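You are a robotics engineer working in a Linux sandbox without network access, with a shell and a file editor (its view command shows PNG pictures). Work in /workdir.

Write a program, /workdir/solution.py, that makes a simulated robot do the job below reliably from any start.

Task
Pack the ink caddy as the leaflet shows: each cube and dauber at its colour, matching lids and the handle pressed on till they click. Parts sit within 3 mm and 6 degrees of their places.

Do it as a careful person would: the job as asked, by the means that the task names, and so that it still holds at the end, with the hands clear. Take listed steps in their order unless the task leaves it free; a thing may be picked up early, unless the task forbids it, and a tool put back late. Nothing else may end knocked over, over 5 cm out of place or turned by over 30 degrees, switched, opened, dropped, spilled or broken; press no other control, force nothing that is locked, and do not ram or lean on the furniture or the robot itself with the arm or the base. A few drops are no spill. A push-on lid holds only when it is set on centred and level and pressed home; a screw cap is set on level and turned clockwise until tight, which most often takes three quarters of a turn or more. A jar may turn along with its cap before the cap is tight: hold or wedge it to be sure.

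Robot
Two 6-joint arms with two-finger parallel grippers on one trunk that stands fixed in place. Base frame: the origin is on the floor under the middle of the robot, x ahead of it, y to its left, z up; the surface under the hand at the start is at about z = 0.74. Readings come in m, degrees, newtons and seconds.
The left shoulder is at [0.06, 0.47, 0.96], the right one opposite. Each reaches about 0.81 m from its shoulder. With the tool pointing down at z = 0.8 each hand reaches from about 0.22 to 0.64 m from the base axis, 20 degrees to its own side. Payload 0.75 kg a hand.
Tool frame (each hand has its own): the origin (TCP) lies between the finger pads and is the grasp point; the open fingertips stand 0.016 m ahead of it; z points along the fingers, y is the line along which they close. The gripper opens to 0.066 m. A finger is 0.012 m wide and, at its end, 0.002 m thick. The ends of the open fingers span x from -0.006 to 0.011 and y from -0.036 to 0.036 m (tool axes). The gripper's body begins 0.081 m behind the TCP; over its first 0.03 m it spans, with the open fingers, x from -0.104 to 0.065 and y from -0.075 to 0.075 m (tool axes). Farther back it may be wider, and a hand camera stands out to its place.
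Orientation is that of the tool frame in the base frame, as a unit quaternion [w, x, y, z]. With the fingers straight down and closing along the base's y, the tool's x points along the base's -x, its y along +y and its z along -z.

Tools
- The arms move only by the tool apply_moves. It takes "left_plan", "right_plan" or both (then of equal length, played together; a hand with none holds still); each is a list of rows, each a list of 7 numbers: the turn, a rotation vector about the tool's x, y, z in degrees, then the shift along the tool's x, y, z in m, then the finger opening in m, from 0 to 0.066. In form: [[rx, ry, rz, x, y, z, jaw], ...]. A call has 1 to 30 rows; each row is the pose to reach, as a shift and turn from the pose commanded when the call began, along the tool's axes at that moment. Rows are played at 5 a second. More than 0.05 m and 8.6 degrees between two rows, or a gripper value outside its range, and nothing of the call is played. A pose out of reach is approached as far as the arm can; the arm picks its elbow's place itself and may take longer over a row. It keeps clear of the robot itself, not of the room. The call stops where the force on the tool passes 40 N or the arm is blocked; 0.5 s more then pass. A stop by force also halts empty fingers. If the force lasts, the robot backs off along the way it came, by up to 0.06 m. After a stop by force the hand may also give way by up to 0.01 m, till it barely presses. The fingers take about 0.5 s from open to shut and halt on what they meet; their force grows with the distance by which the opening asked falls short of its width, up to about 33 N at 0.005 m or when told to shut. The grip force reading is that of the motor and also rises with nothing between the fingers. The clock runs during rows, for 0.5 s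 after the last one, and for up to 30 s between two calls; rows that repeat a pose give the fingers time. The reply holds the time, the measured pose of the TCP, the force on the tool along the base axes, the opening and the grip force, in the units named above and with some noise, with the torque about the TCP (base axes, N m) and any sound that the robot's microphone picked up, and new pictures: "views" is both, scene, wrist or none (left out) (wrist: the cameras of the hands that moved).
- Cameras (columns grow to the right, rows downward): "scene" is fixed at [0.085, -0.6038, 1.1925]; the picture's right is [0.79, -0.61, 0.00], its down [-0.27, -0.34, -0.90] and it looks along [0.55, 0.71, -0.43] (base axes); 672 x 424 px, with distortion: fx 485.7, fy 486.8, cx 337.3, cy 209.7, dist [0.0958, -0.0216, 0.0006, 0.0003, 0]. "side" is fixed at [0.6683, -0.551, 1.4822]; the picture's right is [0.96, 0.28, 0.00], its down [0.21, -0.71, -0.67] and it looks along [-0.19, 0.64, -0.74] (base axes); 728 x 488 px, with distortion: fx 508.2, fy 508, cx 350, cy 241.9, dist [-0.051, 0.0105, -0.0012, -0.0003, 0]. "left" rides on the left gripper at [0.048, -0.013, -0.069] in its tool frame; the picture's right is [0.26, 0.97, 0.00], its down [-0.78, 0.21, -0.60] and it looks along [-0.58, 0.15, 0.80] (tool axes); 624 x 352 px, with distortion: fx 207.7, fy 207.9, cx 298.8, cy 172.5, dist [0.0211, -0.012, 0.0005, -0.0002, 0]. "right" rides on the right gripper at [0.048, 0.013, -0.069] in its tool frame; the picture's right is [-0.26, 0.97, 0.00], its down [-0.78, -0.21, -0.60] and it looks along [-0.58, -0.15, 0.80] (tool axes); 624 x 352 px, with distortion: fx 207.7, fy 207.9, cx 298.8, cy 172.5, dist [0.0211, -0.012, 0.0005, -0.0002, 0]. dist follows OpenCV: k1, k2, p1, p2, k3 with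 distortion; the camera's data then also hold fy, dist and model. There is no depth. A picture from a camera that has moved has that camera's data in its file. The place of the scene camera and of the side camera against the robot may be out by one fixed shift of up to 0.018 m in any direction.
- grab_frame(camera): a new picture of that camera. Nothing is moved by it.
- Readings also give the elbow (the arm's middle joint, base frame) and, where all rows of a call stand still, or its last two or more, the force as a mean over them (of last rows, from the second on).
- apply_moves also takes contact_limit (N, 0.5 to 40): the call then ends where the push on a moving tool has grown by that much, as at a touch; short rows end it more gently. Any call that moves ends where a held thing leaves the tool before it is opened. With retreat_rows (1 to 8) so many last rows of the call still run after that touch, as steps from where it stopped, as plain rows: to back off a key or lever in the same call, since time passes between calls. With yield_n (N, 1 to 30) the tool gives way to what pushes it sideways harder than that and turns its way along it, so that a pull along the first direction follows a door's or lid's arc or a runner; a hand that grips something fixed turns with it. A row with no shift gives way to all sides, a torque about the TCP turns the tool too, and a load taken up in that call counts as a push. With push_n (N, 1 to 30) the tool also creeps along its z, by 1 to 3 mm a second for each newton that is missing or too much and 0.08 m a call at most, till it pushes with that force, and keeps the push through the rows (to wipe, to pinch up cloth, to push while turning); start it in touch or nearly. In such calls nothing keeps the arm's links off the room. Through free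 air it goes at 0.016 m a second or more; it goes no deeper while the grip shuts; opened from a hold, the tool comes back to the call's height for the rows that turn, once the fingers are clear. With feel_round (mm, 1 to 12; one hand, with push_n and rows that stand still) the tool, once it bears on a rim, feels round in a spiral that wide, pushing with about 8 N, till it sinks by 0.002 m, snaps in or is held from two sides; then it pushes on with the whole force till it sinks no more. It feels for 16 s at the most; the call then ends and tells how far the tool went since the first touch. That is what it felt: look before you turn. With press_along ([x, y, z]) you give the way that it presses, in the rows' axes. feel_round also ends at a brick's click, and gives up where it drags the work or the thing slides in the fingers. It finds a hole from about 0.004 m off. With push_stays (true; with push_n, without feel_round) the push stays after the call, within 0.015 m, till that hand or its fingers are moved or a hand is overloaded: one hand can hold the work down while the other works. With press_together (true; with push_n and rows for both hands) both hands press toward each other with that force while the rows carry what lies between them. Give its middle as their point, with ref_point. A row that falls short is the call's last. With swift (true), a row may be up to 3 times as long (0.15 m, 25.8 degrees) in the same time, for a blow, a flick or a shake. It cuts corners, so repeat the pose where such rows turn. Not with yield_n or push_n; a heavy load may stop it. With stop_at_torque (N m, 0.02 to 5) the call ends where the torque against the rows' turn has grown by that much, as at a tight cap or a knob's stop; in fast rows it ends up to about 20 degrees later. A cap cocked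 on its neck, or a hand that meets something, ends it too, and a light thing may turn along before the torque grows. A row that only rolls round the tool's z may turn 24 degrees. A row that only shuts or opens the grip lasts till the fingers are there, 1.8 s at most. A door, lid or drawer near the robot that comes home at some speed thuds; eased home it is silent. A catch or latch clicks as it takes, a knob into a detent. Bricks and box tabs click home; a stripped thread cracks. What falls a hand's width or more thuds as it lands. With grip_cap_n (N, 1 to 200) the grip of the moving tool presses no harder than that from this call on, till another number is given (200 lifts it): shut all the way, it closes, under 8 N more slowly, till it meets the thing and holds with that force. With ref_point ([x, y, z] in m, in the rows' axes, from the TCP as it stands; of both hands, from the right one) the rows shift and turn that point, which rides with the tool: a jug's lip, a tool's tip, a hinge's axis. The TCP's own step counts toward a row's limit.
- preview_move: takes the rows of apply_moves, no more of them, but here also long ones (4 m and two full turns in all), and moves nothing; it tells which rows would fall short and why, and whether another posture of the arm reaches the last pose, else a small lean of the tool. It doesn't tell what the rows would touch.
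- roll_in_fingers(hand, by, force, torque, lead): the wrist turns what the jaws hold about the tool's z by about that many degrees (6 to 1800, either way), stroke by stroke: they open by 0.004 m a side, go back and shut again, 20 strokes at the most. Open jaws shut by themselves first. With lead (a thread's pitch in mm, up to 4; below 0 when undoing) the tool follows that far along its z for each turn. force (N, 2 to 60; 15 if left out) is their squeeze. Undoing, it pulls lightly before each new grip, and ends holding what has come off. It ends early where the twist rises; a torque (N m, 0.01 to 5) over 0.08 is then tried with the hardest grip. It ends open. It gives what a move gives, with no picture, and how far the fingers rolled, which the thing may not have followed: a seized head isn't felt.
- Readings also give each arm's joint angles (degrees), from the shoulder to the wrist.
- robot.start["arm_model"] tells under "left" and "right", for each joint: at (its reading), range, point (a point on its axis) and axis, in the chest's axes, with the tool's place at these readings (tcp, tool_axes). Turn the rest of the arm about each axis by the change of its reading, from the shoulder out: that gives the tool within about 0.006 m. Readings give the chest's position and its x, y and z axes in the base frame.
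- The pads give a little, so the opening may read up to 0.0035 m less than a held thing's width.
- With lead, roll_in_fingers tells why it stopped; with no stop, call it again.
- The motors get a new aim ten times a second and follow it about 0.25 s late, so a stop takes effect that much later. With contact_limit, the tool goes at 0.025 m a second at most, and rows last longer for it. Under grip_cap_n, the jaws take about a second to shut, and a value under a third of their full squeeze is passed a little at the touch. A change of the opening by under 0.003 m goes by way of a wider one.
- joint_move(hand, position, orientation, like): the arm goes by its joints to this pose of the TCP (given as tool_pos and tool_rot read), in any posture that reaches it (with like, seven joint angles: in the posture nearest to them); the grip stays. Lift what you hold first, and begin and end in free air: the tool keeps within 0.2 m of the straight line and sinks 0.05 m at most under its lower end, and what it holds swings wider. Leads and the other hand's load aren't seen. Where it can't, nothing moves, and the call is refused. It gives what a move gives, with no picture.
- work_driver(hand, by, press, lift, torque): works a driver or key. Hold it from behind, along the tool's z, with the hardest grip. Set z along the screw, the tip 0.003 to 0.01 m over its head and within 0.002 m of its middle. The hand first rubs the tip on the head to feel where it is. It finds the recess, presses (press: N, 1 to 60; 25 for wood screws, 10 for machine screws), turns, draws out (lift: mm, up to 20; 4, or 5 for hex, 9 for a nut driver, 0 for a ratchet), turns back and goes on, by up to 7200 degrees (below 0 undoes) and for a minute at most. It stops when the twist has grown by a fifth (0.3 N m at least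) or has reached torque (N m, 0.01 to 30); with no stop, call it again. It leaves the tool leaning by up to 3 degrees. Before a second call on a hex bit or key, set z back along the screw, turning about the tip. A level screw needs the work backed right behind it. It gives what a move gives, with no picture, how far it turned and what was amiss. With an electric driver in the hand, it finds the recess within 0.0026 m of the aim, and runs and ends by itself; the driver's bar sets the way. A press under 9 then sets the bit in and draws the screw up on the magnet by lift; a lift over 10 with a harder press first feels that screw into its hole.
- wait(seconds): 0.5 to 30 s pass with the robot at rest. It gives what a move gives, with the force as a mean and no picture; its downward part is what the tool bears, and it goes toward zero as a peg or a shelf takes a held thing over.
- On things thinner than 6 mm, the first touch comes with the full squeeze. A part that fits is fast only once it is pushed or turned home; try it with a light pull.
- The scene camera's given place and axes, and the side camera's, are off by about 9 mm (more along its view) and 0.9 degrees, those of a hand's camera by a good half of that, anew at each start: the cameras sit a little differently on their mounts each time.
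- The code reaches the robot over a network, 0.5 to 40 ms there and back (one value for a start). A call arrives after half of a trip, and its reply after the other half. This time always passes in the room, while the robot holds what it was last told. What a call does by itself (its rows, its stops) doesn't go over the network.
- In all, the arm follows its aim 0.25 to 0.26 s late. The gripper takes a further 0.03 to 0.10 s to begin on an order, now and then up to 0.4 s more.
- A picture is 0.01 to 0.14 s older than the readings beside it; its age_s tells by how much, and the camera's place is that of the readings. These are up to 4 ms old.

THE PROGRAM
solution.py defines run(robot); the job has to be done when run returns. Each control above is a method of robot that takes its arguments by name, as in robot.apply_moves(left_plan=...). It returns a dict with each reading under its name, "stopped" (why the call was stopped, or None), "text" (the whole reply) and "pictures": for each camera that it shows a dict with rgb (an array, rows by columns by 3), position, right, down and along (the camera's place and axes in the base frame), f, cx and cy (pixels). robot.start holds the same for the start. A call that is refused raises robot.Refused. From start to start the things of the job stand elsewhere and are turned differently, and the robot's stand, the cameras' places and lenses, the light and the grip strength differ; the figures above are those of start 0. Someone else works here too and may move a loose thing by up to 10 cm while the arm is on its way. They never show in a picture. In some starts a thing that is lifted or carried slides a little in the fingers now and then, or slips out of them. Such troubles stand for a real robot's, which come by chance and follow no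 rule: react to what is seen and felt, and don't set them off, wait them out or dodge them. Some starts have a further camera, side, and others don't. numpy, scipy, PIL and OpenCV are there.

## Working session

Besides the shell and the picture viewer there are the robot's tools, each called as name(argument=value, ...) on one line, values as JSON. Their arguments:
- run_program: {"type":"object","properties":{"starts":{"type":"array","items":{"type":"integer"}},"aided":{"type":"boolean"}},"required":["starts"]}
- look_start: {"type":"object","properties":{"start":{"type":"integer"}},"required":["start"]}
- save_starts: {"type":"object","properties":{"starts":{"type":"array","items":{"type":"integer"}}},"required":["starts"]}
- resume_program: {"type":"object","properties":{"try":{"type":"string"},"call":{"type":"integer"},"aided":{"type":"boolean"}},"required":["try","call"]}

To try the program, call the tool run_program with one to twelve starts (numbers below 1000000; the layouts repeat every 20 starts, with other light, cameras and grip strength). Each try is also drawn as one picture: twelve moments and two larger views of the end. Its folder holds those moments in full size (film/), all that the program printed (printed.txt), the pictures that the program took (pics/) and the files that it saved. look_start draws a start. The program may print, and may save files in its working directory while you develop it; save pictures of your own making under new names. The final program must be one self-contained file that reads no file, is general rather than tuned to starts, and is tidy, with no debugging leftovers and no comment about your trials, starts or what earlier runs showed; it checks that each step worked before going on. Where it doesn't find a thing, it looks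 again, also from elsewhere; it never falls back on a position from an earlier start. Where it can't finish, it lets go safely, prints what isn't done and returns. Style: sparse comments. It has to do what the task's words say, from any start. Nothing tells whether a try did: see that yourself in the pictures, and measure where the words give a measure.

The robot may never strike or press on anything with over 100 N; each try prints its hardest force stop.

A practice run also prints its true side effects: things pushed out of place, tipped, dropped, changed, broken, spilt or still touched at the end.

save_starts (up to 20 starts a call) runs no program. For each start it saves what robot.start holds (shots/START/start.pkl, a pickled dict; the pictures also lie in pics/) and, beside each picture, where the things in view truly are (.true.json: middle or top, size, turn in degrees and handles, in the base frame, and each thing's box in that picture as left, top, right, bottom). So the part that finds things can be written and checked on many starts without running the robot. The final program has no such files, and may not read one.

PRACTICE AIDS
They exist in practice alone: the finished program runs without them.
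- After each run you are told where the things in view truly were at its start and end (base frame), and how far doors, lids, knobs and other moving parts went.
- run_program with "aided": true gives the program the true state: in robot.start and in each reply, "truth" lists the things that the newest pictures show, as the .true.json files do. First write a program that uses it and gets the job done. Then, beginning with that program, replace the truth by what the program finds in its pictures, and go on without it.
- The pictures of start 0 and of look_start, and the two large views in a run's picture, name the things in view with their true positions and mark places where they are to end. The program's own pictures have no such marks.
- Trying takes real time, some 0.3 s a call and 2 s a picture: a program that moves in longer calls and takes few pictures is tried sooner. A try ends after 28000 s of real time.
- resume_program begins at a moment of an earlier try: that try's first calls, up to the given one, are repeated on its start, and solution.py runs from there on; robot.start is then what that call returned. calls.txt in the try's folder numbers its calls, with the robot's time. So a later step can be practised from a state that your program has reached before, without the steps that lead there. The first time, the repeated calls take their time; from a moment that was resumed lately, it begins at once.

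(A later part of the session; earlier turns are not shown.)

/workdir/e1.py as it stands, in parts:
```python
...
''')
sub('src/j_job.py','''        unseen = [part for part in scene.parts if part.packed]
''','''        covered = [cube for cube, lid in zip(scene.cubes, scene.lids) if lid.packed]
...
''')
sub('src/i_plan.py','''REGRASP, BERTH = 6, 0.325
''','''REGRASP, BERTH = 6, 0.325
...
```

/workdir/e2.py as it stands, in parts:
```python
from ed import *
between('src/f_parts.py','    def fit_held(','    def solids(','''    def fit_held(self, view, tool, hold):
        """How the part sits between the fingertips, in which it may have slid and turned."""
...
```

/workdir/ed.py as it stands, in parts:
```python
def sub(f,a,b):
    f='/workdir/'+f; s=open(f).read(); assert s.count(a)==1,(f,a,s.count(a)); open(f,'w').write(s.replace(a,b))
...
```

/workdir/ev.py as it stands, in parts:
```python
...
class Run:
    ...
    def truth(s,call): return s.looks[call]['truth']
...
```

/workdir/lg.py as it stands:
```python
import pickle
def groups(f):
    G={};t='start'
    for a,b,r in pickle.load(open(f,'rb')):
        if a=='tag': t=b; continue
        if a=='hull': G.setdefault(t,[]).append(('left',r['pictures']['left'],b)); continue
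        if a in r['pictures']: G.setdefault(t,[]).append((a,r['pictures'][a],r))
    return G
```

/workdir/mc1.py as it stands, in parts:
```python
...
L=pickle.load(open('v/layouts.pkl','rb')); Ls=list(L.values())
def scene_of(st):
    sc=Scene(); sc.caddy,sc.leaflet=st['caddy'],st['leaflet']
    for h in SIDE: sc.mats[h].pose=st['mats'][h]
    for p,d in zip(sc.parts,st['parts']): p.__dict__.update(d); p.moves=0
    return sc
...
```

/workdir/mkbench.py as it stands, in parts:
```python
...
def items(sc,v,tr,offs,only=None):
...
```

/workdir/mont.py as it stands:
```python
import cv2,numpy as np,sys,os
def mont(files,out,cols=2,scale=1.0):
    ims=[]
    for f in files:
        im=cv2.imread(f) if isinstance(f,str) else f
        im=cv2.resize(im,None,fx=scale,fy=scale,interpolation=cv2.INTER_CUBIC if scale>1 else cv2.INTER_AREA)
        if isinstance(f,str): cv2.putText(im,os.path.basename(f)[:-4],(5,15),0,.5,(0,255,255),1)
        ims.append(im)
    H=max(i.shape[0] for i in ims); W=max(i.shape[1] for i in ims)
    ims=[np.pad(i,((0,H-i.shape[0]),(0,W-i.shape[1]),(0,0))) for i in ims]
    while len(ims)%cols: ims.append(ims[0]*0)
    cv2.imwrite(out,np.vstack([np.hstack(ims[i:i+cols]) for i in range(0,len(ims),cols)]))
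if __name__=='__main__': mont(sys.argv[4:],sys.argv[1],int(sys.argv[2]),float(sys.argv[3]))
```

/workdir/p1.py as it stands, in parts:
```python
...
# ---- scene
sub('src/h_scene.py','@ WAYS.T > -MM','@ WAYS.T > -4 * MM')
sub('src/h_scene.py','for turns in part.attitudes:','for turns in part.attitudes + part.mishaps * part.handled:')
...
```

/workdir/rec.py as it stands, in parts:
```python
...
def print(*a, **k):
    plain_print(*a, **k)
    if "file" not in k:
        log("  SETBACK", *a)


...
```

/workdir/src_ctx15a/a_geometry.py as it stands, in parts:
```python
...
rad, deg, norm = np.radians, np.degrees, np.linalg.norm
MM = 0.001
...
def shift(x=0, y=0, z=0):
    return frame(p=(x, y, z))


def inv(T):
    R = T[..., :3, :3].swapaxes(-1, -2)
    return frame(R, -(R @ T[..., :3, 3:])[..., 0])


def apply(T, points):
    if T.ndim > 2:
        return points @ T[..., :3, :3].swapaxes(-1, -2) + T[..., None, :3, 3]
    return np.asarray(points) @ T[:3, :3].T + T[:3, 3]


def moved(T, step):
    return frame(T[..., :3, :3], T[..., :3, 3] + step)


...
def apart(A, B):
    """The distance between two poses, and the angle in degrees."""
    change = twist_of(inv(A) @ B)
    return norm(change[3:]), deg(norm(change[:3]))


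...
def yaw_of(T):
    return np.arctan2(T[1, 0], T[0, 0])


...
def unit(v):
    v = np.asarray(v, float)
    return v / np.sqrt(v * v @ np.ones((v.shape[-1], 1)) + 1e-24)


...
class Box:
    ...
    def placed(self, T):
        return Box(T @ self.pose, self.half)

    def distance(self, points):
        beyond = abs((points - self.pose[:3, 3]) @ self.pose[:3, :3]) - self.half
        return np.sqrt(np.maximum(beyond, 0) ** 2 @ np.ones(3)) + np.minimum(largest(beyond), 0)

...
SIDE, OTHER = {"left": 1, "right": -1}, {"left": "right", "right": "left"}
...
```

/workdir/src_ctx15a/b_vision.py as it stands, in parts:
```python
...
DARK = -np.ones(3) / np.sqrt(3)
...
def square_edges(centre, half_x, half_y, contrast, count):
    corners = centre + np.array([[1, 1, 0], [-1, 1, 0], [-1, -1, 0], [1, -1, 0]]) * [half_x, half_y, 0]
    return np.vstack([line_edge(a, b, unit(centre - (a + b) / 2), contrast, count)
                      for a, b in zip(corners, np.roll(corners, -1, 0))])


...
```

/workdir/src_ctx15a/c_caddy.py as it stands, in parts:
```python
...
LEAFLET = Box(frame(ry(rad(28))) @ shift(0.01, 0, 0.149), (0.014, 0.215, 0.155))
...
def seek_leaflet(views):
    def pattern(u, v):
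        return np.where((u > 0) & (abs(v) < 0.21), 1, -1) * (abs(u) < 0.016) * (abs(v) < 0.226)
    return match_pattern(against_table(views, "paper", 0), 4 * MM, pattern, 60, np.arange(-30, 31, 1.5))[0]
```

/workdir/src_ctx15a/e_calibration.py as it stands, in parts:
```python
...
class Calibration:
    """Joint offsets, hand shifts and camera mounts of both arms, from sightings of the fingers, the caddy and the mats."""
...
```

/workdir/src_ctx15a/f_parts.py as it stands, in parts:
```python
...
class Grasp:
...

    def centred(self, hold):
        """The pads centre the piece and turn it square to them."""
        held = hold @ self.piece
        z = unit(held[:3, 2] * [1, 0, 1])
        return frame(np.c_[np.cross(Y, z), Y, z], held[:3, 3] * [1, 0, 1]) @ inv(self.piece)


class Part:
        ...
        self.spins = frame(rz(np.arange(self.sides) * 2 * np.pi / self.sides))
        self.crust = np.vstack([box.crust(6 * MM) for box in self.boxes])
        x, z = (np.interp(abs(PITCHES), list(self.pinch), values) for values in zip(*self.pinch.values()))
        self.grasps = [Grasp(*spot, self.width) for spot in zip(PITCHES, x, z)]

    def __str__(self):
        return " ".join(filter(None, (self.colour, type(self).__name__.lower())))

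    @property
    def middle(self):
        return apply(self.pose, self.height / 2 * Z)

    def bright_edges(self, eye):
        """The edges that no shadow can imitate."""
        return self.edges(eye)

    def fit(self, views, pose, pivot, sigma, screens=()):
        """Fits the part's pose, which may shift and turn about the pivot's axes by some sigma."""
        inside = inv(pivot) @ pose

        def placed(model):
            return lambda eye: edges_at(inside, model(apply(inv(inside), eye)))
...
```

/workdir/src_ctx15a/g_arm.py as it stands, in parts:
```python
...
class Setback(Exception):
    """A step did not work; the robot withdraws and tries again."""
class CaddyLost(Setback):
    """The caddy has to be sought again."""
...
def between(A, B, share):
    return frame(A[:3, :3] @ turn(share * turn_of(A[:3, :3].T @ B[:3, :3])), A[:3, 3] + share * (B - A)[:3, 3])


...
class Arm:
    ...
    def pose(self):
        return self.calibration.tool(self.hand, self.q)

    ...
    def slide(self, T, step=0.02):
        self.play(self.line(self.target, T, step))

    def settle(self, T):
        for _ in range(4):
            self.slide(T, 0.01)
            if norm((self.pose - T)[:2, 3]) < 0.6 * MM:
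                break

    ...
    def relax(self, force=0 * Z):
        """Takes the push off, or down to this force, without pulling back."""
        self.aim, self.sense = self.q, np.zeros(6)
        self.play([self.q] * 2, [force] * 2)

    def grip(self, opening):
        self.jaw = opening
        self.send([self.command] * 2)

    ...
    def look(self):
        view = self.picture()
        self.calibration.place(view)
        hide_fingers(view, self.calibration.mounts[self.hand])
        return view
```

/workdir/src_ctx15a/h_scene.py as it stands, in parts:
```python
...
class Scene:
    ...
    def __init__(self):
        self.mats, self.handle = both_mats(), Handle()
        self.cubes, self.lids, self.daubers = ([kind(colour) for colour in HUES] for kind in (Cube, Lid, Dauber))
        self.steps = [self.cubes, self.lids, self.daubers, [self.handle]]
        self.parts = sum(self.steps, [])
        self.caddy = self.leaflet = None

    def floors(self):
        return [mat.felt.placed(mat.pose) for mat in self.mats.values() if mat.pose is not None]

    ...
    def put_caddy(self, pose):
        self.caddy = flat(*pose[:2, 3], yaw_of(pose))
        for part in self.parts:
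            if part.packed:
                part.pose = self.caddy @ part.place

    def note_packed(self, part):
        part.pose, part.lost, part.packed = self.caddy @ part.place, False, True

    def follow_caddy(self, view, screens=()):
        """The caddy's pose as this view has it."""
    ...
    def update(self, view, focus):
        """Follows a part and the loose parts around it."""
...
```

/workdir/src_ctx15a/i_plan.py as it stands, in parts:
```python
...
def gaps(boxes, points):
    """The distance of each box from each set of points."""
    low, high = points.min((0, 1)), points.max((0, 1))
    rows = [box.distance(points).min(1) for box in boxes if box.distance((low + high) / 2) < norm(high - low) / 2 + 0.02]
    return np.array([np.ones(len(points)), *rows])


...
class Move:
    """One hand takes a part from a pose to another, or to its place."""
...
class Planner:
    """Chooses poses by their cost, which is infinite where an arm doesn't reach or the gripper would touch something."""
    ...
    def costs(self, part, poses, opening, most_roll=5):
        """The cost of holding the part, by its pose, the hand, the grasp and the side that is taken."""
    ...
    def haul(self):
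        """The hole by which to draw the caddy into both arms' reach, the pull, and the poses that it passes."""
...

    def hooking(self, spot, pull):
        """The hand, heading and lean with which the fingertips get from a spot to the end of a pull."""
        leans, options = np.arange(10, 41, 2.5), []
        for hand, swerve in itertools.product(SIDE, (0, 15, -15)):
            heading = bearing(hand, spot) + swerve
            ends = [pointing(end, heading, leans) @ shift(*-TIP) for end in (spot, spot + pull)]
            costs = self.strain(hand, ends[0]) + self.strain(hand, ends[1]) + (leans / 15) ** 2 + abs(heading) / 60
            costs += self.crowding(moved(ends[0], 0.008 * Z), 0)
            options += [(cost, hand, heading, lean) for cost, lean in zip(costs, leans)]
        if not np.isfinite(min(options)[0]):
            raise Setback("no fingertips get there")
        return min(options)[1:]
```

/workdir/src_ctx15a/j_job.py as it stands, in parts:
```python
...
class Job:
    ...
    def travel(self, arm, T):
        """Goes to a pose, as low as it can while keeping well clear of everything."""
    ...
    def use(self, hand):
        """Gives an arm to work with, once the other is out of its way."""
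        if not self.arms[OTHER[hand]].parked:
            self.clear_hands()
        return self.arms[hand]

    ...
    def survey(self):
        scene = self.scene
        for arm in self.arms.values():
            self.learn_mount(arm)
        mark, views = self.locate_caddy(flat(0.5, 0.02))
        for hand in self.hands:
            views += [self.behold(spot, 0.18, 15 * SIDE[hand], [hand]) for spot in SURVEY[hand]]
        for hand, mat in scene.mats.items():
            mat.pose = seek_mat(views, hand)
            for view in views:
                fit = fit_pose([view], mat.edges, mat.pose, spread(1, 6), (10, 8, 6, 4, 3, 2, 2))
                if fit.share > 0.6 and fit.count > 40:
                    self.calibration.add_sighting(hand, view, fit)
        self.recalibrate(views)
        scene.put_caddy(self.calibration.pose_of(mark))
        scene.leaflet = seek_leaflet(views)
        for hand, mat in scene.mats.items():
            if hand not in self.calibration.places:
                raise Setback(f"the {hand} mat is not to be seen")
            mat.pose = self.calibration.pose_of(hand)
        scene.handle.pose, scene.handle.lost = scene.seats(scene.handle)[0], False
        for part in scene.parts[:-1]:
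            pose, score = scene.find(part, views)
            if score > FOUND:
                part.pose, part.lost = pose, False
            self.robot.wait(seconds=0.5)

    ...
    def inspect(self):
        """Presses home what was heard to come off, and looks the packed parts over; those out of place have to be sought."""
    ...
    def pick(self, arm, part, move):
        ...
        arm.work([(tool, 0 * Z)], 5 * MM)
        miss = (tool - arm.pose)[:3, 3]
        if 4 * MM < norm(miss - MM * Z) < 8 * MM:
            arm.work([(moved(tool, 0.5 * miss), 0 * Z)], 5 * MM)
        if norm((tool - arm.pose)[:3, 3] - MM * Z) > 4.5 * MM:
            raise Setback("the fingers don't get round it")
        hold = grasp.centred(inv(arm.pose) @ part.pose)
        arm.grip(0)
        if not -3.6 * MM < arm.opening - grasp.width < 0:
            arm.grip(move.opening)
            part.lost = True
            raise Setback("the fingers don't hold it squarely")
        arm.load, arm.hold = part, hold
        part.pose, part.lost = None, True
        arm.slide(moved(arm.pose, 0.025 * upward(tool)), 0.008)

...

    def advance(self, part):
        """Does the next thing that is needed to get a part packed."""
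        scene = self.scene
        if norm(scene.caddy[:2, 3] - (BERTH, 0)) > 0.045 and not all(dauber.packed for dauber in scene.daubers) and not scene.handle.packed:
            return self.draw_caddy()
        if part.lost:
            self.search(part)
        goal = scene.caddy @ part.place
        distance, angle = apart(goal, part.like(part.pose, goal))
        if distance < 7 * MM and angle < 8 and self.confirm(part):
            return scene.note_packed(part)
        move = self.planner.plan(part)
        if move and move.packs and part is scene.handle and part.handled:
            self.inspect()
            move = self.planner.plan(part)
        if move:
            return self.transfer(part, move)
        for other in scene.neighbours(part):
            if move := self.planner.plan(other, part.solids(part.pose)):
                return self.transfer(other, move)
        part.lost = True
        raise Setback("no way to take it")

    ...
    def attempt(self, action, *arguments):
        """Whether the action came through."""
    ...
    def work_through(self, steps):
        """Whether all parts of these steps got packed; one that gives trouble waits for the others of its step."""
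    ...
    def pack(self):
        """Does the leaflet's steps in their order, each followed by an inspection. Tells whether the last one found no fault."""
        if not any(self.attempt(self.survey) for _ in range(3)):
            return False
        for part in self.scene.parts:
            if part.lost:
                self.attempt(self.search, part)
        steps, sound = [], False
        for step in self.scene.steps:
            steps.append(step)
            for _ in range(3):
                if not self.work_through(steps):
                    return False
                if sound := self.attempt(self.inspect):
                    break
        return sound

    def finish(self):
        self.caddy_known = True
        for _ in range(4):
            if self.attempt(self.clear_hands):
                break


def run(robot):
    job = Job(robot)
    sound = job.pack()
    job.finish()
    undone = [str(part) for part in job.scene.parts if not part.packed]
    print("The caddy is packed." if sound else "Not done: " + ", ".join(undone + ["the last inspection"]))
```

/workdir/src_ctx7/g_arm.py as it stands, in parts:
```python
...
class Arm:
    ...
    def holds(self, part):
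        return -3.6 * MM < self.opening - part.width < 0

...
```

```bash
cd /workdir && cat dv.py && cat > rb1.py <<'E'
# reach at home for a grip on the handle's bar, and mat clearance on the way back
from mc1 import *
for key,st in L.items():
    sc=scene_of(st); home=sc.caddy.copy(); cal=Calibration(); cal.__dict__.update(st['cal']); pl=Planner(sc,cal)
    hook,pull,poses=pl.haul(); sc.put_caddy(poses[-1])
    for p in sc.parts: sc.note_packed(p)
    h=sc.handle; bar=[not g.overhung for g in h.grasps]
    first=pl.costs(h,h.pose[None],h.width+h.leeway)[0][:,bar]
    out=[]
    for dx in (0,.01,.02,.03):
        end=moved(home,-dx*X); last=pl.costs(h,(end@h.place)[None],h.width+h.leeway)[0][:,bar]
        t=first+last; k=np.unravel_index(t.argmin(),t.shape); out.append(f"{t.min():.1f} {'lr'[k[0]] if list(SIDE)[0]=='left' else 'rl'[k[0]]}{h.grasps[k[1]].pitch:+.0f}")
    rim=apply(shift(z=5*MM),square_edges(np.zeros(3),.1,.082,DARK,19)[:,:3])
    way=np.array([between(sc.caddy,home,s) for s in np.linspace(0,1,21)])
    g=gaps(sc.floors(),apply(way,rim)).min(0)
    print(key,(home[:2,3]*1e3).round(),round(deg(yaw_of(home))),'turned',round(apart(home,sc.caddy)[1]),out,'gap way',round(g.min()*1e3),'home',round(g[-1]*1e3),'leaflet',round(LEAFLET.placed(sc.leaflet).distance(apply(home,rim)).min()*1e3))
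E
OMP_NUM_THREADS=1 python rb1.py
```

```text
import glob,pickle,time,sys,json
exec(''.join(open(f).read() for f in sorted(glob.glob('/workdir/src/*.py'))))
from mont import mont
from lg import groups
np.set_printoptions(precision=2,suppress=True,linewidth=170)
def toolpose(r,h):
    w,x,y,z=r[h+'_tool_rot']; return frame(Rotation.from_quat([x,y,z,w]).as_matrix(),r[h+'_tool_pos'])
def mkview(h,pic,r):
    T=toolpose(r,h); v=View(pic,h,inverse(h,T),r[h+'_width']); v.tool=T; v.pose=T@nominal_mount(h); v.hand=h; return v
def darkmask(v):
    d=(v.rgb.max(2)<62).astype(np.uint8); d=cv2.morphologyEx(d,cv2.MORPH_OPEN,np.ones((5,5)))
    n,l=cv2.connectedComponents(d); m=np.isin(l,[k for k in np.unique(l[-3:]) if k]); v.free*=1-cv2.dilate(m.astype(np.uint8),np.ones((7,7)))
def draw(v,items,scale=2,crop=None,gamma=1):
    im=cv2.resize((255*(np.clip(v.rgb,0,255)/255)**gamma).astype(np.uint8)[:,:,::-1],None,fx=scale,fy=scale,interpolation=cv2.INTER_CUBIC)
    for model,T in items:
        e=model(apply(inv(T),v.pose[:3,3]))
        if not len(e): continue
        seen,n,found,st=match_edges(v,inv(v.pose)@T,e,2); at=v.project(apply(T,e[:,:3]))
        for p,s,f,k in zip(at,seen,found,st):
            c=(255,0,255) if not s else (0,255,0) if k>0 and norm(f-p)<.8 else (0,0,255)
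            if abs(p).max()<2000: cv2.circle(im,tuple((((p+.5)*scale-.5)*16).astype(int)),16,c,-1,cv2.LINE_AA,4)
    if crop is not None: im=im[max(0,int(crop[0]*scale)):int(crop[1]*scale),max(0,int(crop[2]*scale)):int(crop[3]*scale)]
    return im.copy()
def calibrate(fingers,groups_,verbose=True):
    C=Calibration()
    for g in fingers: C.add_fingers(g[0],fit_fingers(mkview(*g),g[0]))
    for grp in groups_:
      cad=None
      for g in grp:
        v=mkview(*g); C.place(v); hide_fingers(v,C.mounts[v.hand]); t=time.time()
        f=Fit(None) if cad is None else fit_pose([v],caddy_edges,cad,spread(3,10),(10,8,6,4,3,2,2))
        if f.share<.7:
            f=seek_caddy(v)
            if cad is not None and abs(wrap(yaw_of(f.pose)-yaw_of(cad)))>1.5: f=fit_pose([v],caddy_edges,f.pose@frame(rz(np.pi)),spread(4,15),(2,2))
        if f.share<.7 or f.count<50: print('skip',f.share); continue
        if cad is None: C.add_place(f.pose)
        else:
            if verbose: print(v.hand,'pred err',twist_of(inv(cad)@f.pose)*[57,57,57,1e3,1e3,1e3],round(f.share,2),round(f.count),end=' ')
        cad=C.add_sighting(v,f)
        if verbose: print(cad[:2,3]*1e3,deg(C.offsets[v.hand]),round(time.time()-t,2))
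    return C,cad
def loadview(f):
    d,Ts=pickle.load(open(f,'rb')); v=View.__new__(View); v.__dict__.update(d); return v,Ts
def load(f):
    out=[]
    with open(f,'rb') as h:
        while True:
            try: out.append(pickle.load(h))
            except EOFError: return out
def show(T): return f"{T[:3,3]*1e3} {deg(turn_of(T[:3,:3]))}"
def around(v,p,r=45):
    x,y=v.project(np.array([p]))[0]; return (y-r,y+r,x-r,x+r)
0 [522.  56.] 90 turned 5 ['0.8 l+22', '0.7 l+22', '0.5 l+15', '0.4 l+15'] gap way 19 home 43 leaflet 50
1 [547.  31.] -5 turned 26 ['2.0 l+30', '1.9 l+30', '1.8 l+22', '1.2 l+22'] gap way 44 home 55 leaflet 62
2 [522.  44.] -85 turned 4 ['0.8 l+22', '0.7 l+22', '0.7 l+22', '0.4 l+15'] gap way 21 home 40 leaflet 63
3 [500.  40.] -10 turned 2 ['0.6 l+15', '0.5 l+15', '0.4 l+15', '0.4 l+15'] gap way 22 home 41 leaflet 76
4 [535.  48.] -17 turned 15 ['0.9 l+22', '0.8 l+22', '0.8 l+15', '0.5 l+15'] gap way 34 home 47 leaflet 41
5 [501.   5.] -89 turned 0 ['1.6 l+30', '1.1 l+22', '0.8 l+22', '0.7 l+22'] gap way 27 home 28 leaflet 112
6 [510.  -6.] 16 turned 2 ['1.3 r+22', '0.9 r+22', '0.8 r+22', '0.8 r+22'] gap way 35 home 35 leaflet 52
7 [534.  58.] -96 turned 6 ['1.7 l+30', '1.2 l+22', '0.8 l+22', '0.8 l+15'] gap way 17 home 36 leaflet 77
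8 [491.  41.] 6 turned 5 ['1.0 l+22', '0.7 l+15', '0.6 l+15', '0.6 l+15'] gap way 19 home 48 leaflet 119
9 [513.  32.] 92 turned 1 ['1.0 l+22', '0.8 l+22', '0.8 l+22', '0.5 l+15'] gap way 21 home 21 leaflet 69
10 [488.  -4.] -66 turned 10 ['0.5 l+22', '0.5 l+22', '0.5 l+22', '0.3 l+15'] gap way 18 home 18 leaflet 95
13 [498.  50.] 87 turned 6 ['0.7 l+15', '0.4 l+15', '0.3 l+15', '0.3 l+15'] gap way 15 home 36 leaflet 127
14 [506.  50.] -81 turned 1 ['0.5 l+15', '0.3 l+15', '0.2 l+15', '0.2 l+15'] gap way 23 home 30 leaflet 86
15 [521.  12.] 85 turned 2 ['7.7 l-30', '1.8 r+30', '1.5 r+30', '1.3 l+22'] gap way 32 home 32 leaflet 106
16 [507.  48.] -92 turned 3 ['0.8 l+22', '0.5 l+15', '0.3 l+15', '0.3 l+15'] gap way 29 home 44 leaflet 100
17 [521.  63.] 91 turned 4 ['0.8 l+22', '0.6 l+15', '0.4 l+15', '0.3 l+15'] gap way 23 home 43 leaflet 73
18 [500.  46.] -85 turned 0 ['0.6 l+15', '0.3 l+15', '0.3 l+15', '0.3 l+15'] gap way 19 home 20 leaflet 96
19 [496.  61.] -95 turned 8 ['0.4 l+15', '0.4 l+15', '0.3 l+15', '0.3 l+15'] gap way 19 home 32 leaflet 122
11 [491.  55.] 16 turned 16 ['1.1 l+15', '1.0 l+15', '0.9 l+15', '0.9 l+15'] gap way 36 home 36 leaflet 76
```

```bash
cd /workdir && python - <<'E'
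from ed import *
sub('src/h_scene.py',"self.caddy = self.leaflet = None","self.caddy = self.home = self.leaflet = None")
sub('src/i_plan.py','''    def hooking(self, spot, pull):''','''    def homeward(self):
        """The move that slides the caddy by its handle's bar to where it stood, or as near as an arm easily gets."""
        scene, handle = self.scene, self.scene.handle
        opening, shorts = handle.width + handle.leeway, np.arange(5, 31, 5) * MM
        poses = np.array([scene.caddy, *(moved(scene.home, -short * X) for short in shorts)]) @ handle.place
        costs = self.costs(handle, poses, opening)
        costs[:, :, [grasp.overhung for grasp in handle.grasps]] = np.inf
        total = costs[0] + costs[1:] + shorts[:, None, None, None] / 0.02
        if not np.isfinite(total.min()):
            raise Setback("no arm gets the caddy back")
        k, hand, way, side = np.unravel_index(total.argmin(), total.shape)
        return Move(list(SIDE)[hand], handle.grasps[way], opening, *poses[[0, k + 1]] @ handle.spins[side], False)

    def hooking(self, spot, pull):''')
sub('src/j_job.py',"        scene.leaflet = seek_leaflet(views)\n","        scene.home, scene.leaflet = scene.caddy, seek_leaflet(views)\n")
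sub('src/j_job.py','''    def advance(self, part):''','''    def slide_caddy(self, move):
        """Takes the packed caddy by its handle and slides it along the table."""
        scene, arm, grasp = self.scene, self.use(move.hand), move.grasp
        arm.jaw, arm.grasp, seat = move.opening, grasp, inv(scene.caddy) @ move.source @ grasp.tool
        self.travel(arm, moved(scene.caddy @ seat, 0.05 * Z))
        start, end = scene.follow_caddy(arm.look()) @ seat, move.target @ grasp.tool
        arm.settle(moved(start, 0.018 * Z))
        arm.work([(start, 0 * Z)], 5 * MM)
        try:
            arm.grip(0)
            if not grasp.holds(arm.opening):
                raise CaddyLost("the fingers don't hold the handle squarely")
            push = 5 * unit((end - start)[:3, 3]) - 3 * Z
            arm.work([(start, push), (end, push)], 6 * MM)
        finally:
            arm.relax()
            scene.put_caddy(arm.pose @ inv(seat))
            arm.grip(move.opening)
        arm.slide(moved(arm.pose, 0.045 * Z), 0.015)

    def put_back(self):
        """Returns the caddy to where it stood, and inspects it there."""
        if not self.scene.at_home:
            self.slide_caddy(self.planner.homeward())
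        self.inspect()
        if not self.scene.at_home:
            raise Setback("the caddy isn't back in its place")

    def advance(self, part):''')
sub('src/j_job.py',"if not -3.6 * MM < arm.opening - grasp.width < 0:","if not grasp.holds(arm.opening):")
sub('src/f_parts.py','''    def centred(self, hold):''','''    def holds(self, opening):
        return -3.6 * MM < opening - self.width < 0

    def centred(self, hold):''')
sub('src/h_scene.py','''    def floors(self):''','''    @property
    def at_home(self):
        distance, angle = apart(self.caddy, self.home)
        return distance < 0.04 and angle < 20

    def floors(self):''')
between('src/j_job.py','''        steps, sound = [], False
''','''    def finish(self):''','''        steps, sound = self.scene.steps, False
        for count, check in enumerate([self.inspect] * len(steps) + [self.put_back], 1):
            for _ in range(3):
                if not self.work_through(steps[:count]):
                    return False
                if sound := self.attempt(check):
                    break
        return sound

''')
sub('src/j_job.py','''"""Does the leaflet's steps in their order, each followed by an inspection. Tells whether the last one found no fault."""''','''"""Does the leaflet's steps in their order, inspecting each, and puts the caddy back. Tells whether all is in order."""''')
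sub('src/j_job.py','''", ".join(undone + ["the last inspection"])''','''", ".join(undone + ["putting the caddy back in order"])''')
E
cat > cfg.py <<'E'
def setup(job, g):
    np, MM, Z, log, sys = g["np"], g["MM"], g["Z"], g["log"], g["sys"]
    scene = job.scene
    scene.steps = [[scene.handle]]
    key = int(abs(np.sum(g["REC"].start["left_tool_pos"]) + np.sum(g["REC"].start["left_contact_force"])) * 1e5)
    extra = [0, 0, -8, 6][key % 4]
    Arm, work = g["Arm"], g["Arm"].work
    def loaded(arm, stages, *a):
        if sys._getframe(1).f_code.co_name == "slide_caddy" and len(stages) == 2:
            log("EXTRA", extra)
            stages = [(T, f + extra * Z) for T, f in stages]
        return work(arm, stages, *a)
    Arm.work = loaded
    send = Arm.send
    def told(arm, commands):
        send(arm, commands)
        if any(f.name == "slide_caddy" for f in g["traceback"].extract_stack()):
            log("     F", arm.reply[arm.hand + "_contact_force"], arm.reply[arm.hand + "_torque"], arm.pose[:3, 3] * 1e3, arm.opening)
    Arm.send = told
    put_back = job.put_back
    def tested():
        put_back()
        log("HOME", g["show"](g["inv"](scene.home) @ scene.caddy), g["REC"].truth.get("weighted caddy"), "clicks", job.clicks)
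        move = job.planner.homeward()
        arm = job.use(move.hand)
        tool = move.source @ move.grasp.tool
        arm.jaw = move.opening
        job.travel(arm, g["moved"](tool, 0.03 * Z))
        arm.settle(g["moved"](tool, 0.018 * Z))
        arm.work([(tool, 0 * Z)], 5 * MM)
        arm.grip(0)
        for k in range(14):
            arm.work([(g["moved"](tool, k * MM * Z), min(2 * k, 16) * Z)])
            arm.look()
            log("PULL", k, (arm.pose - tool)[2, 3] * 1e3, arm.reply[arm.hand + "_contact_force"], job.clicks, g["REC"].truth.get("weighted caddy"))
        arm.work([(tool, -2 * Z)])
        arm.relax()
        arm.grip(move.opening)
        arm.slide(g["moved"](arm.pose, 0.045 * Z))
    job.put_back = tested
E
./mk.sh && echo ok
```

```text
ok
```

run_program(starts=[21,24,25,27,30,31,35,39], aided=true)

```text
start 21: the program ran to its end; ended at 320 s after 174 calls; force stops 0; side effects: none; picture: runs/038_start21/film.png
truly, at the start (base frame, m): weighted ink caddy middle [0.544, 0.035, 0.756], turned 175.0 degrees; red ink cube middle [0.468, 0.312, 0.759], turned -90.0 degrees; red dauber middle [0.607, 0.466, 0.748], turned 1.0 degrees; orange ink cube middle [0.531, 0.416, 0.759], turned 114.0 degrees; orange dauber middle [0.596, 0.252, 0.773], turned -90.0 degrees; yellow ink cube middle [0.504, 0.176, 0.757], turned -166.0 degrees; yellow dauber middle [0.596, 0.332, 0.773], turned -90.0 degrees; green ink cube middle [0.532, 0.24, 0.759], turned -90.0 degrees; green dauber middle [0.651, 0.28, 0.764], turned 127.0 degrees; blue ink cube middle [0.529, 0.3, 0.759], turned -103.0 degrees; blue dauber middle [0.691, 0.37, 0.764], turned 116.0 degrees; purple ink cube middle [0.423, 0.42, 0.756],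 turned 17.0 degrees; purple dauber middle [0.73, 0.312, 0.764], turned -131.0 degrees; red lid middle [0.557, -0.31, 0.754], turned -94.0 degrees; orange lid middle [0.28, -0.251, 0.745], turned 109.0 degrees; yellow lid middle [0.571, -0.137, 0.754], turned -23.0 degrees
truly, at the end (base frame, m): weighted ink caddy middle [0.51, 0.025, 0.756], turned 173.0 degrees; red ink cube middle [0.468, 0.312, 0.759], turned -90.0 degrees; red dauber middle [0.607, 0.466, 0.748], turned 1.0 degrees; orange ink cube middle [0.531, 0.416, 0.759], turned 114.0 degrees; orange dauber middle [0.596, 0.252, 0.773], turned -90.0 degrees; yellow ink cube middle [0.504, 0.176, 0.757], turned -166.0 degrees; yellow dauber middle [0.596, 0.332, 0.773], turned -90.0 degrees; green ink cube middle [0.532, 0.24, 0.759], turned -90.0 degrees; green dauber middle [0.651, 0.28, 0.764], turned 127.0 degrees; blue ink cube middle [0.529, 0.3, 0.759], turned -103.0 degrees; blue dauber middle [0.691, 0.37, 0.764], turned 116.0 degrees; purple ink cube middle [0.423, 0.42, 0.756], turned 17.0 degrees; purple dauber middle [0.73, 0.312, 0.764], turned -131.0 degrees; red lid middle [0.557, -0.31, 0.754], turned -94.0 degrees; orange lid middle [0.28, -0.251, 0.745], turned 109.0 degrees; yellow lid middle [0.571, -0.137, 0.754], turned -23.0 degrees
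The caddy is packed.

start 24: the program ran to its end; ended at 286 s after 161 calls; force stops 0; side effects: none; picture: runs/038_start24/film.png
truly, at the start (base frame, m): weighted ink caddy middle [0.539, 0.049, 0.756], turned 164.0 degrees; red ink cube middle [0.463, 0.306, 0.759], turned -101.0 degrees; red dauber middle [0.598, 0.39, 0.773], turned -90.0 degrees; orange ink cube middle [0.515, 0.457, 0.759], turned -65.0 degrees; orange dauber middle [0.598, 0.27, 0.773], turned -90.0 degrees; yellow ink cube middle [0.406, 0.201, 0.75], turned 38.0 degrees; yellow dauber middle [0.651, 0.379, 0.764], turned -168.0 degrees; green ink cube middle [0.521, 0.276, 0.759], turned -155.0 degrees; green dauber middle [0.646, 0.228, 0.764], turned -46.0 degrees; blue ink cube middle [0.534, 0.33, 0.759], turned -90.0 degrees; blue dauber middle [0.571, 0.486, 0.748], turned -1.0 degrees; purple ink cube middle [0.416, 0.411, 0.755], turned 39.0 degrees; purple dauber middle [0.651, 0.282, 0.764], turned 164.0 degrees; red lid middle [0.548, -0.349, 0.754], turned -94.0 degrees; orange lid middle [0.406, -0.323, 0.745], turned -96.0 degrees; yellow lid middle [0.572, -0.202, 0.754], turned -154.0 degrees
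truly, at the end (base frame, m): weighted ink caddy middle [0.524, 0.043, 0.756], turned 164.0 degrees; red ink cube middle [0.463, 0.306, 0.759], turned -101.0 degrees; red dauber middle [0.598, 0.39, 0.773], turned -90.0 degrees; orange ink cube middle [0.515, 0.457, 0.759], turned -65.0 degrees; orange dauber middle [0.598, 0.27, 0.773], turned -90.0 degrees; yellow ink cube middle [0.406, 0.201, 0.75], turned 38.0 degrees; yellow dauber middle [0.651, 0.379, 0.764], turned -168.0 degrees; green ink cube middle [0.521, 0.276, 0.759], turned -155.0 degrees; green dauber middle [0.646, 0.228, 0.764], turned -46.0 degrees; blue ink cube middle [0.534, 0.33, 0.759], turned -90.0 degrees; blue dauber middle [0.571, 0.486, 0.748], turned -1.0 degrees; purple ink cube middle [0.416, 0.411, 0.755], turned 39.0 degrees; purple dauber middle [0.651, 0.282, 0.764], turned 164.0 degrees; red lid middle [0.549, -0.349, 0.754], turned -94.0 degrees; orange lid middle [0.406, -0.323, 0.745], turned -96.0 degrees; yellow lid middle [0.573, -0.202, 0.754], turned -154.0 degrees
The caddy is packed.

start 25: the program ran to its end; ended at 281 s after 152 calls; force stops 0; side effects: none; picture: runs/038_start25/film.png
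truly, at the start (base frame, m): weighted ink caddy middle [0.507, 0.002, 0.756], turned -89.0 degrees; red ink cube middle [0.473, 0.256, 0.759], turned -20.0 degrees; red dauber middle [0.598, 0.34, 0.773], turned -90.0 degrees; orange ink cube middle [0.544, 0.341, 0.759], turned -47.0 degrees; orange dauber middle [0.621, 0.136, 0.764], turned -150.0 degrees; yellow ink cube middle [0.362, 0.175, 0.75], turned 138.0 degrees; yellow dauber middle [0.598, 0.3, 0.773], turned -90.0 degrees; green ink cube middle [0.509, 0.154, 0.759], turned 70.0 degrees; green dauber middle [0.575, 0.153, 0.773], turned 57.0 degrees; blue ink cube middle [0.534, 0.28, 0.759], turned -90.0 degrees; blue dauber middle [0.564, 0.406, 0.773], turned -28.0 degrees; purple ink cube middle [0.419, 0.357, 0.755], turned -167.0 degrees; purple dauber middle [0.65, 0.227, 0.748], turned -91.0 degrees; red lid middle [0.536, -0.338, 0.754], turned -96.0 degrees; orange lid middle [0.385, -0.327, 0.745], turned 26.0 degrees; yellow lid middle [0.55, -0.148, 0.754], turned 88.0 degrees
truly, at the end (base frame, m): weighted ink caddy middle [0.472, -0.01, 0.756], turned -91.0 degrees; red ink cube middle [0.473, 0.256, 0.759], turned -20.0 degrees; red dauber middle [0.598, 0.34, 0.773], turned -90.0 degrees; orange ink cube middle [0.544, 0.341, 0.759], turned -47.0 degrees; orange dauber middle [0.621, 0.136, 0.764], turned -150.0 degrees; yellow ink cube middle [0.362, 0.175, 0.75], turned 138.0 degrees; yellow dauber middle [0.598, 0.3, 0.773], turned -90.0 degrees; green ink cube middle [0.509, 0.154, 0.759], turned 70.0 degrees; green dauber middle [0.575, 0.153, 0.773], turned 57.0 degrees; blue ink cube middle [0.534, 0.28, 0.759], turned -90.0 degrees; blue dauber middle [0.564, 0.406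, 0.773], turned -28.0 degrees; purple ink cube middle [0.419, 0.357, 0.755], turned -167.0 degrees; purple dauber middle [0.65, 0.227, 0.748], turned -91.0 degrees; red lid middle [0.536, -0.338, 0.754], turned -96.0 degrees; orange lid middle [0.385, -0.327, 0.745], turned 26.0 degrees; yellow lid middle [0.55, -0.148, 0.754], turned 88.0 degrees
The caddy is packed.

start 27: the program ran to its end; ended at 291 s after 155 calls; force stops 0; side effects: none; picture: runs/038_start27/film.png
truly, at the start (base frame, m): weighted ink caddy middle [0.531, 0.058, 0.756], turned 85.0 degrees; red ink cube middle [0.405, 0.346, 0.75], turned 150.0 degrees; red dauber middle [0.65, 0.374, 0.748], turned -90.0 degrees; orange ink cube middle [0.533, 0.45, 0.759], turned 82.0 degrees; orange dauber middle [0.563, 0.267, 0.773], turned 122.0 degrees; yellow ink cube middle [0.402, 0.253, 0.75], turned 115.0 degrees; yellow dauber middle [0.647, 0.3, 0.764], turned 159.0 degrees; green ink cube middle [0.506, 0.211, 0.759], turned 1.0 degrees; green dauber middle [0.655, 0.234, 0.748], turned 96.0 degrees; blue ink cube middle [0.534, 0.33, 0.759], turned -90.0 degrees; blue dauber middle [0.599, 0.483, 0.764], turned -125.0 degrees; purple ink cube middle [0.472, 0.432, 0.759], turned -62.0 degrees; purple dauber middle [0.598, 0.31, 0.773], turned -90.0 degrees; red lid middle [0.491, -0.389, 0.745], turned 145.0 degrees; orange lid middle [0.424, -0.314, 0.751], turned 147.0 degrees; yellow lid middle [0.543, -0.144, 0.754], turned -92.0 degrees
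truly, at the end (base frame, m): weighted ink caddy middle [0.507, 0.044, 0.756], turned 83.0 degrees; red ink cube middle [0.405, 0.346, 0.75], turned 150.0 degrees; red dauber middle [0.65, 0.374, 0.748], turned -90.0 degrees; orange ink cube middle [0.533, 0.45, 0.759], turned 82.0 degrees; orange dauber middle [0.563, 0.267, 0.773], turned 122.0 degrees; yellow ink cube middle [0.402, 0.253, 0.75], turned 115.0 degrees; yellow dauber middle [0.647, 0.3, 0.764], turned 159.0 degrees; green ink cube middle [0.506, 0.211, 0.759], turned 1.0 degrees; green dauber middle [0.655, 0.234, 0.748], turned 96.0 degrees; blue ink cube middle [0.534, 0.33, 0.759], turned -90.0 degrees; blue dauber middle [0.599, 0.483, 0.764], turned -125.0 degrees; purple ink cube middle [0.472, 0.432, 0.759], turned -62.0 degrees; purple dauber middle [0.598, 0.31, 0.773], turned -90.0 degrees; red lid middle [0.491, -0.389, 0.745], turned 145.0 degrees; orange lid middle [0.424, -0.314, 0.751], turned 147.0 degrees; yellow lid middle [0.543, -0.144, 0.754], turned -92.0 degrees
The caddy is packed.

start 30: the program ran to its end; ended at 329 s after 175 calls; force stops 0; side effects: none; picture: runs/038_start30/film.png
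truly, at the start (base frame, m): weighted ink caddy middle [0.485, 0.001, 0.756], turned 114.0 degrees; red ink cube middle [0.436, 0.289, 0.759], turned -15.0 degrees; red dauber middle [0.563, 0.399, 0.773], turned -155.0 degrees; orange ink cube middle [0.509, 0.376, 0.759], turned -141.0 degrees; orange dauber middle [0.654, 0.186, 0.764], turned 7.0 degrees; yellow ink cube middle [0.401, 0.2, 0.75], turned -17.0 degrees; yellow dauber middle [0.598, 0.3, 0.773], turned -90.0 degrees; green ink cube middle [0.516, 0.167, 0.759], turned 2.0 degrees; green dauber middle [0.598, 0.18, 0.773], turned -90.0 degrees; blue ink cube middle [0.545, 0.259, 0.759], turned -27.0 degrees; blue dauber middle [0.651, 0.397, 0.764], turned 130.0 degrees; purple ink cube middle [0.428, 0.417, 0.756], turned -158.0 degrees; purple dauber middle [0.651, 0.252, 0.748], turned 91.0 degrees; red lid middle [0.498, -0.462, 0.745], turned 69.0 degrees; orange lid middle [0.42, -0.374, 0.751], turned -45.0 degrees; yellow lid middle [0.534, -0.198, 0.754], turned -90.0 degrees
truly, at the end (base frame, m): weighted ink caddy middle [0.457, -0.008, 0.756], turned 114.0 degrees; red ink cube middle [0.436, 0.289, 0.759], turned -15.0 degrees; red dauber middle [0.563, 0.399, 0.773], turned -155.0 degrees; orange ink cube middle [0.509, 0.376, 0.759], turned -141.0 degrees; orange dauber middle [0.654, 0.186, 0.764], turned 7.0 degrees; yellow ink cube middle [0.401, 0.2, 0.75], turned -17.0 degrees; yellow dauber middle [0.598, 0.3, 0.773], turned -90.0 degrees; green ink cube middle [0.516, 0.167, 0.759], turned 2.0 degrees; green dauber middle [0.598, 0.18, 0.773], turned -90.0 degrees; blue ink cube middle [0.545, 0.259, 0.759], turned -27.0 degrees; blue dauber middle [0.651, 0.397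, 0.764], turned 130.0 degrees; purple ink cube middle [0.428, 0.417, 0.756], turned -158.0 degrees; purple dauber middle [0.651, 0.252, 0.748], turned 91.0 degrees; red lid middle [0.498, -0.462, 0.745], turned 69.0 degrees; orange lid middle [0.42, -0.374, 0.751], turned -45.0 degrees; yellow lid middle [0.534, -0.198, 0.754], turned -90.0 degrees
the caddy is not where it was
The caddy is packed.

start 31: the program ran to its end; ended at 281 s after 156 calls; force stops 0; side effects: none; picture: runs/038_start31/film.png
truly, at the start (base frame, m): weighted ink caddy middle [0.486, 0.059, 0.756], turned 16.0 degrees; red ink cube middle [0.47, 0.33, 0.759], turned -90.0 degrees; red dauber middle [0.653, 0.439, 0.748], turned 91.0 degrees; orange ink cube middle [0.545, 0.392, 0.759], turned 34.0 degrees; orange dauber middle [0.651, 0.292, 0.748], turned -89.0 degrees; yellow ink cube middle [0.413, 0.243, 0.75], turned -166.0 degrees; yellow dauber middle [0.708, 0.338, 0.764], turned -116.0 degrees; green ink cube middle [0.497, 0.208, 0.759], turned 103.0 degrees; green dauber middle [0.644, 0.194, 0.764], turned 135.0 degrees; blue ink cube middle [0.553, 0.313, 0.759], turned -163.0 degrees; blue dauber middle [0.644, 0.377, 0.764], turned 164.0 degrees; purple ink cube middle [0.427, 0.391, 0.756], turned -103.0 degrees; purple dauber middle [0.598, 0.31, 0.773], turned -90.0 degrees; red lid middle [0.529, -0.273, 0.754], turned -65.0 degrees; orange lid middle [0.388, -0.235, 0.745], turned 82.0 degrees; yellow lid middle [0.531, -0.083, 0.752], turned 77.0 degrees
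truly, at the end (base frame, m): weighted ink caddy middle [0.471, 0.047, 0.756], turned 15.0 degrees; red ink cube middle [0.47, 0.33, 0.759], turned -90.0 degrees; red dauber middle [0.653, 0.439, 0.748], turned 91.0 degrees; orange ink cube middle [0.545, 0.392, 0.759], turned 34.0 degrees; orange dauber middle [0.651, 0.292, 0.748], turned -89.0 degrees; yellow ink cube middle [0.413, 0.243, 0.75], turned -166.0 degrees; yellow dauber middle [0.708, 0.338, 0.764], turned -116.0 degrees; green ink cube middle [0.497, 0.208, 0.759], turned 103.0 degrees; green dauber middle [0.644, 0.194, 0.764], turned 135.0 degrees; blue ink cube middle [0.553, 0.313, 0.759], turned -163.0 degrees; blue dauber middle [0.644, 0.377, 0.764], turned 164.0 degrees; purple ink cube middle [0.427, 0.391, 0.756], turned -103.0 degrees; purple dauber middle [0.598, 0.31, 0.773], turned -90.0 degrees; red lid middle [0.529, -0.273, 0.754], turned -65.0 degrees; orange lid middle [0.388, -0.235, 0.745], turned 82.0 degrees; yellow lid middle [0.531, -0.083, 0.752], turned 77.0 degrees
The caddy is packed.

start 35: the program ran to its end; ended at 297 s after 164 calls; force stops 0; side effects: none; picture: runs/038_start35/film.png
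truly, at the start (base frame, m): weighted ink caddy middle [0.518, 0.014, 0.756], turned -95.0 degrees; red ink cube middle [0.449, 0.278, 0.759], turned -77.0 degrees; red dauber middle [0.502, 0.48, 0.764], turned -48.0 degrees; orange ink cube middle [0.406, 0.445, 0.75], turned 153.0 degrees; orange dauber middle [0.598, 0.22, 0.773], turned -90.0 degrees; yellow ink cube middle [0.47, 0.208, 0.759], turned -90.0 degrees; yellow dauber middle [0.656, 0.372, 0.764], turned 134.0 degrees; green ink cube middle [0.534, 0.208, 0.759], turned -90.0 degrees; green dauber middle [0.65, 0.242, 0.764], turned 176.0 degrees; blue ink cube middle [0.506, 0.295, 0.759], turned -111.0 degrees; blue dauber middle [0.721, 0.309, 0.764], turned -36.0 degrees; purple ink cube middle [0.455, 0.356, 0.759], turned -94.0 degrees; purple dauber middle [0.56, 0.257, 0.773], turned -153.0 degrees; red lid middle [0.584, -0.352, 0.754], turned 2.0 degrees; orange lid middle [0.473, -0.347, 0.754], turned 84.0 degrees; yellow lid middle [0.513, -0.182, 0.754], turned 132.0 degrees
truly, at the end (base frame, m): weighted ink caddy middle [0.485, 0.026, 0.756], turned -94.0 degrees; red ink cube middle [0.449, 0.278, 0.759], turned -77.0 degrees; orange ink cube middle [0.406, 0.445, 0.75], turned 153.0 degrees; orange dauber middle [0.598, 0.22, 0.773], turned -90.0 degrees; yellow ink cube middle [0.47, 0.208, 0.759], turned -90.0 degrees; yellow dauber middle [0.656, 0.372, 0.764], turned 134.0 degrees; green ink cube middle [0.534, 0.208, 0.759], turned -90.0 degrees; green dauber middle [0.65, 0.242, 0.764], turned 176.0 degrees; blue ink cube middle [0.506, 0.295, 0.759], turned -111.0 degrees; blue dauber middle [0.721, 0.309, 0.764], turned -36.0 degrees; purple ink cube middle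 [0.455, 0.356, 0.759], turned -94.0 degrees; purple dauber middle [0.56, 0.257, 0.773], turned -153.0 degrees; red lid middle [0.584, -0.352, 0.754], turned 2.0 degrees; orange lid middle [0.473, -0.347, 0.754], turned 84.0 degrees; yellow lid middle [0.513, -0.182, 0.754], turned 132.0 degrees; green lid middle [0.375, -0.125, 0.745], turned -172.0 degrees
The caddy is packed.

start 39: the program ran to its end; ended at 319 s after 173 calls; force stops 0; side effects: none; picture: runs/038_start39/film.png
truly, at the start (base frame, m): weighted ink caddy middle [0.502, 0.064, 0.756], turned -95.0 degrees; red ink cube middle [0.459, 0.333, 0.759], turned -155.0 degrees; red dauber middle [0.573, 0.385, 0.773], turned 56.0 degrees; orange ink cube middle [0.524, 0.382, 0.759], turned 70.0 degrees; orange dauber middle [0.581, 0.177, 0.756], turned 35.0 degrees; yellow ink cube middle [0.358, 0.234, 0.75], turned 157.0 degrees; yellow dauber middle [0.598, 0.35, 0.773], turned -90.0 degrees; green ink cube middle [0.534, 0.258, 0.759], turned -90.0 degrees; green dauber middle [0.654, 0.238, 0.748], turned -86.0 degrees; blue ink cube middle [0.534, 0.33, 0.759], turned -90.0 degrees; blue dauber middle [0.767, 0.334, 0.764], turned 75.0 degrees; purple ink cube middle [0.463, 0.457, 0.759], turned -1.0 degrees; purple dauber middle [0.598, 0.31, 0.773], turned -90.0 degrees; red lid middle [0.521, -0.34, 0.754], turned -18.0 degrees; orange lid middle [0.468, -0.33, 0.754], turned 7.0 degrees; yellow lid middle [0.525, -0.172, 0.754], turned 171.0 degrees
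truly, at the end (base frame, m): weighted ink caddy middle [0.491, 0.053, 0.756], turned -95.0 degrees; red ink cube middle [0.459, 0.333, 0.759], turned -155.0 degrees; red dauber middle [0.573, 0.385, 0.773], turned 56.0 degrees; orange ink cube middle [0.524, 0.382, 0.759], turned 70.0 degrees; orange dauber middle [0.588, 0.178, 0.748], turned 38.0 degrees; yellow ink cube middle [0.358, 0.234, 0.75], turned 157.0 degrees; yellow dauber middle [0.598, 0.35, 0.773], turned -90.0 degrees; green ink cube middle [0.534, 0.258, 0.759], turned -90.0 degrees; green dauber middle [0.654, 0.238, 0.748], turned -86.0 degrees; blue ink cube middle [0.534, 0.33, 0.759], turned -90.0 degrees; blue dauber middle [0.767, 0.334, 0.764], turned 75.0 degrees; purple ink cube middle [0.463, 0.457, 0.759], turned -1.0 degrees; purple dauber middle [0.598, 0.31, 0.773], turned -90.0 degrees; red lid middle [0.521, -0.34, 0.754], turned -18.0 degrees; orange lid middle [0.468, -0.33, 0.754], turned 7.0 degrees; yellow lid middle [0.525, -0.172, 0.754], turned 171.0 degrees
The caddy is packed.
```

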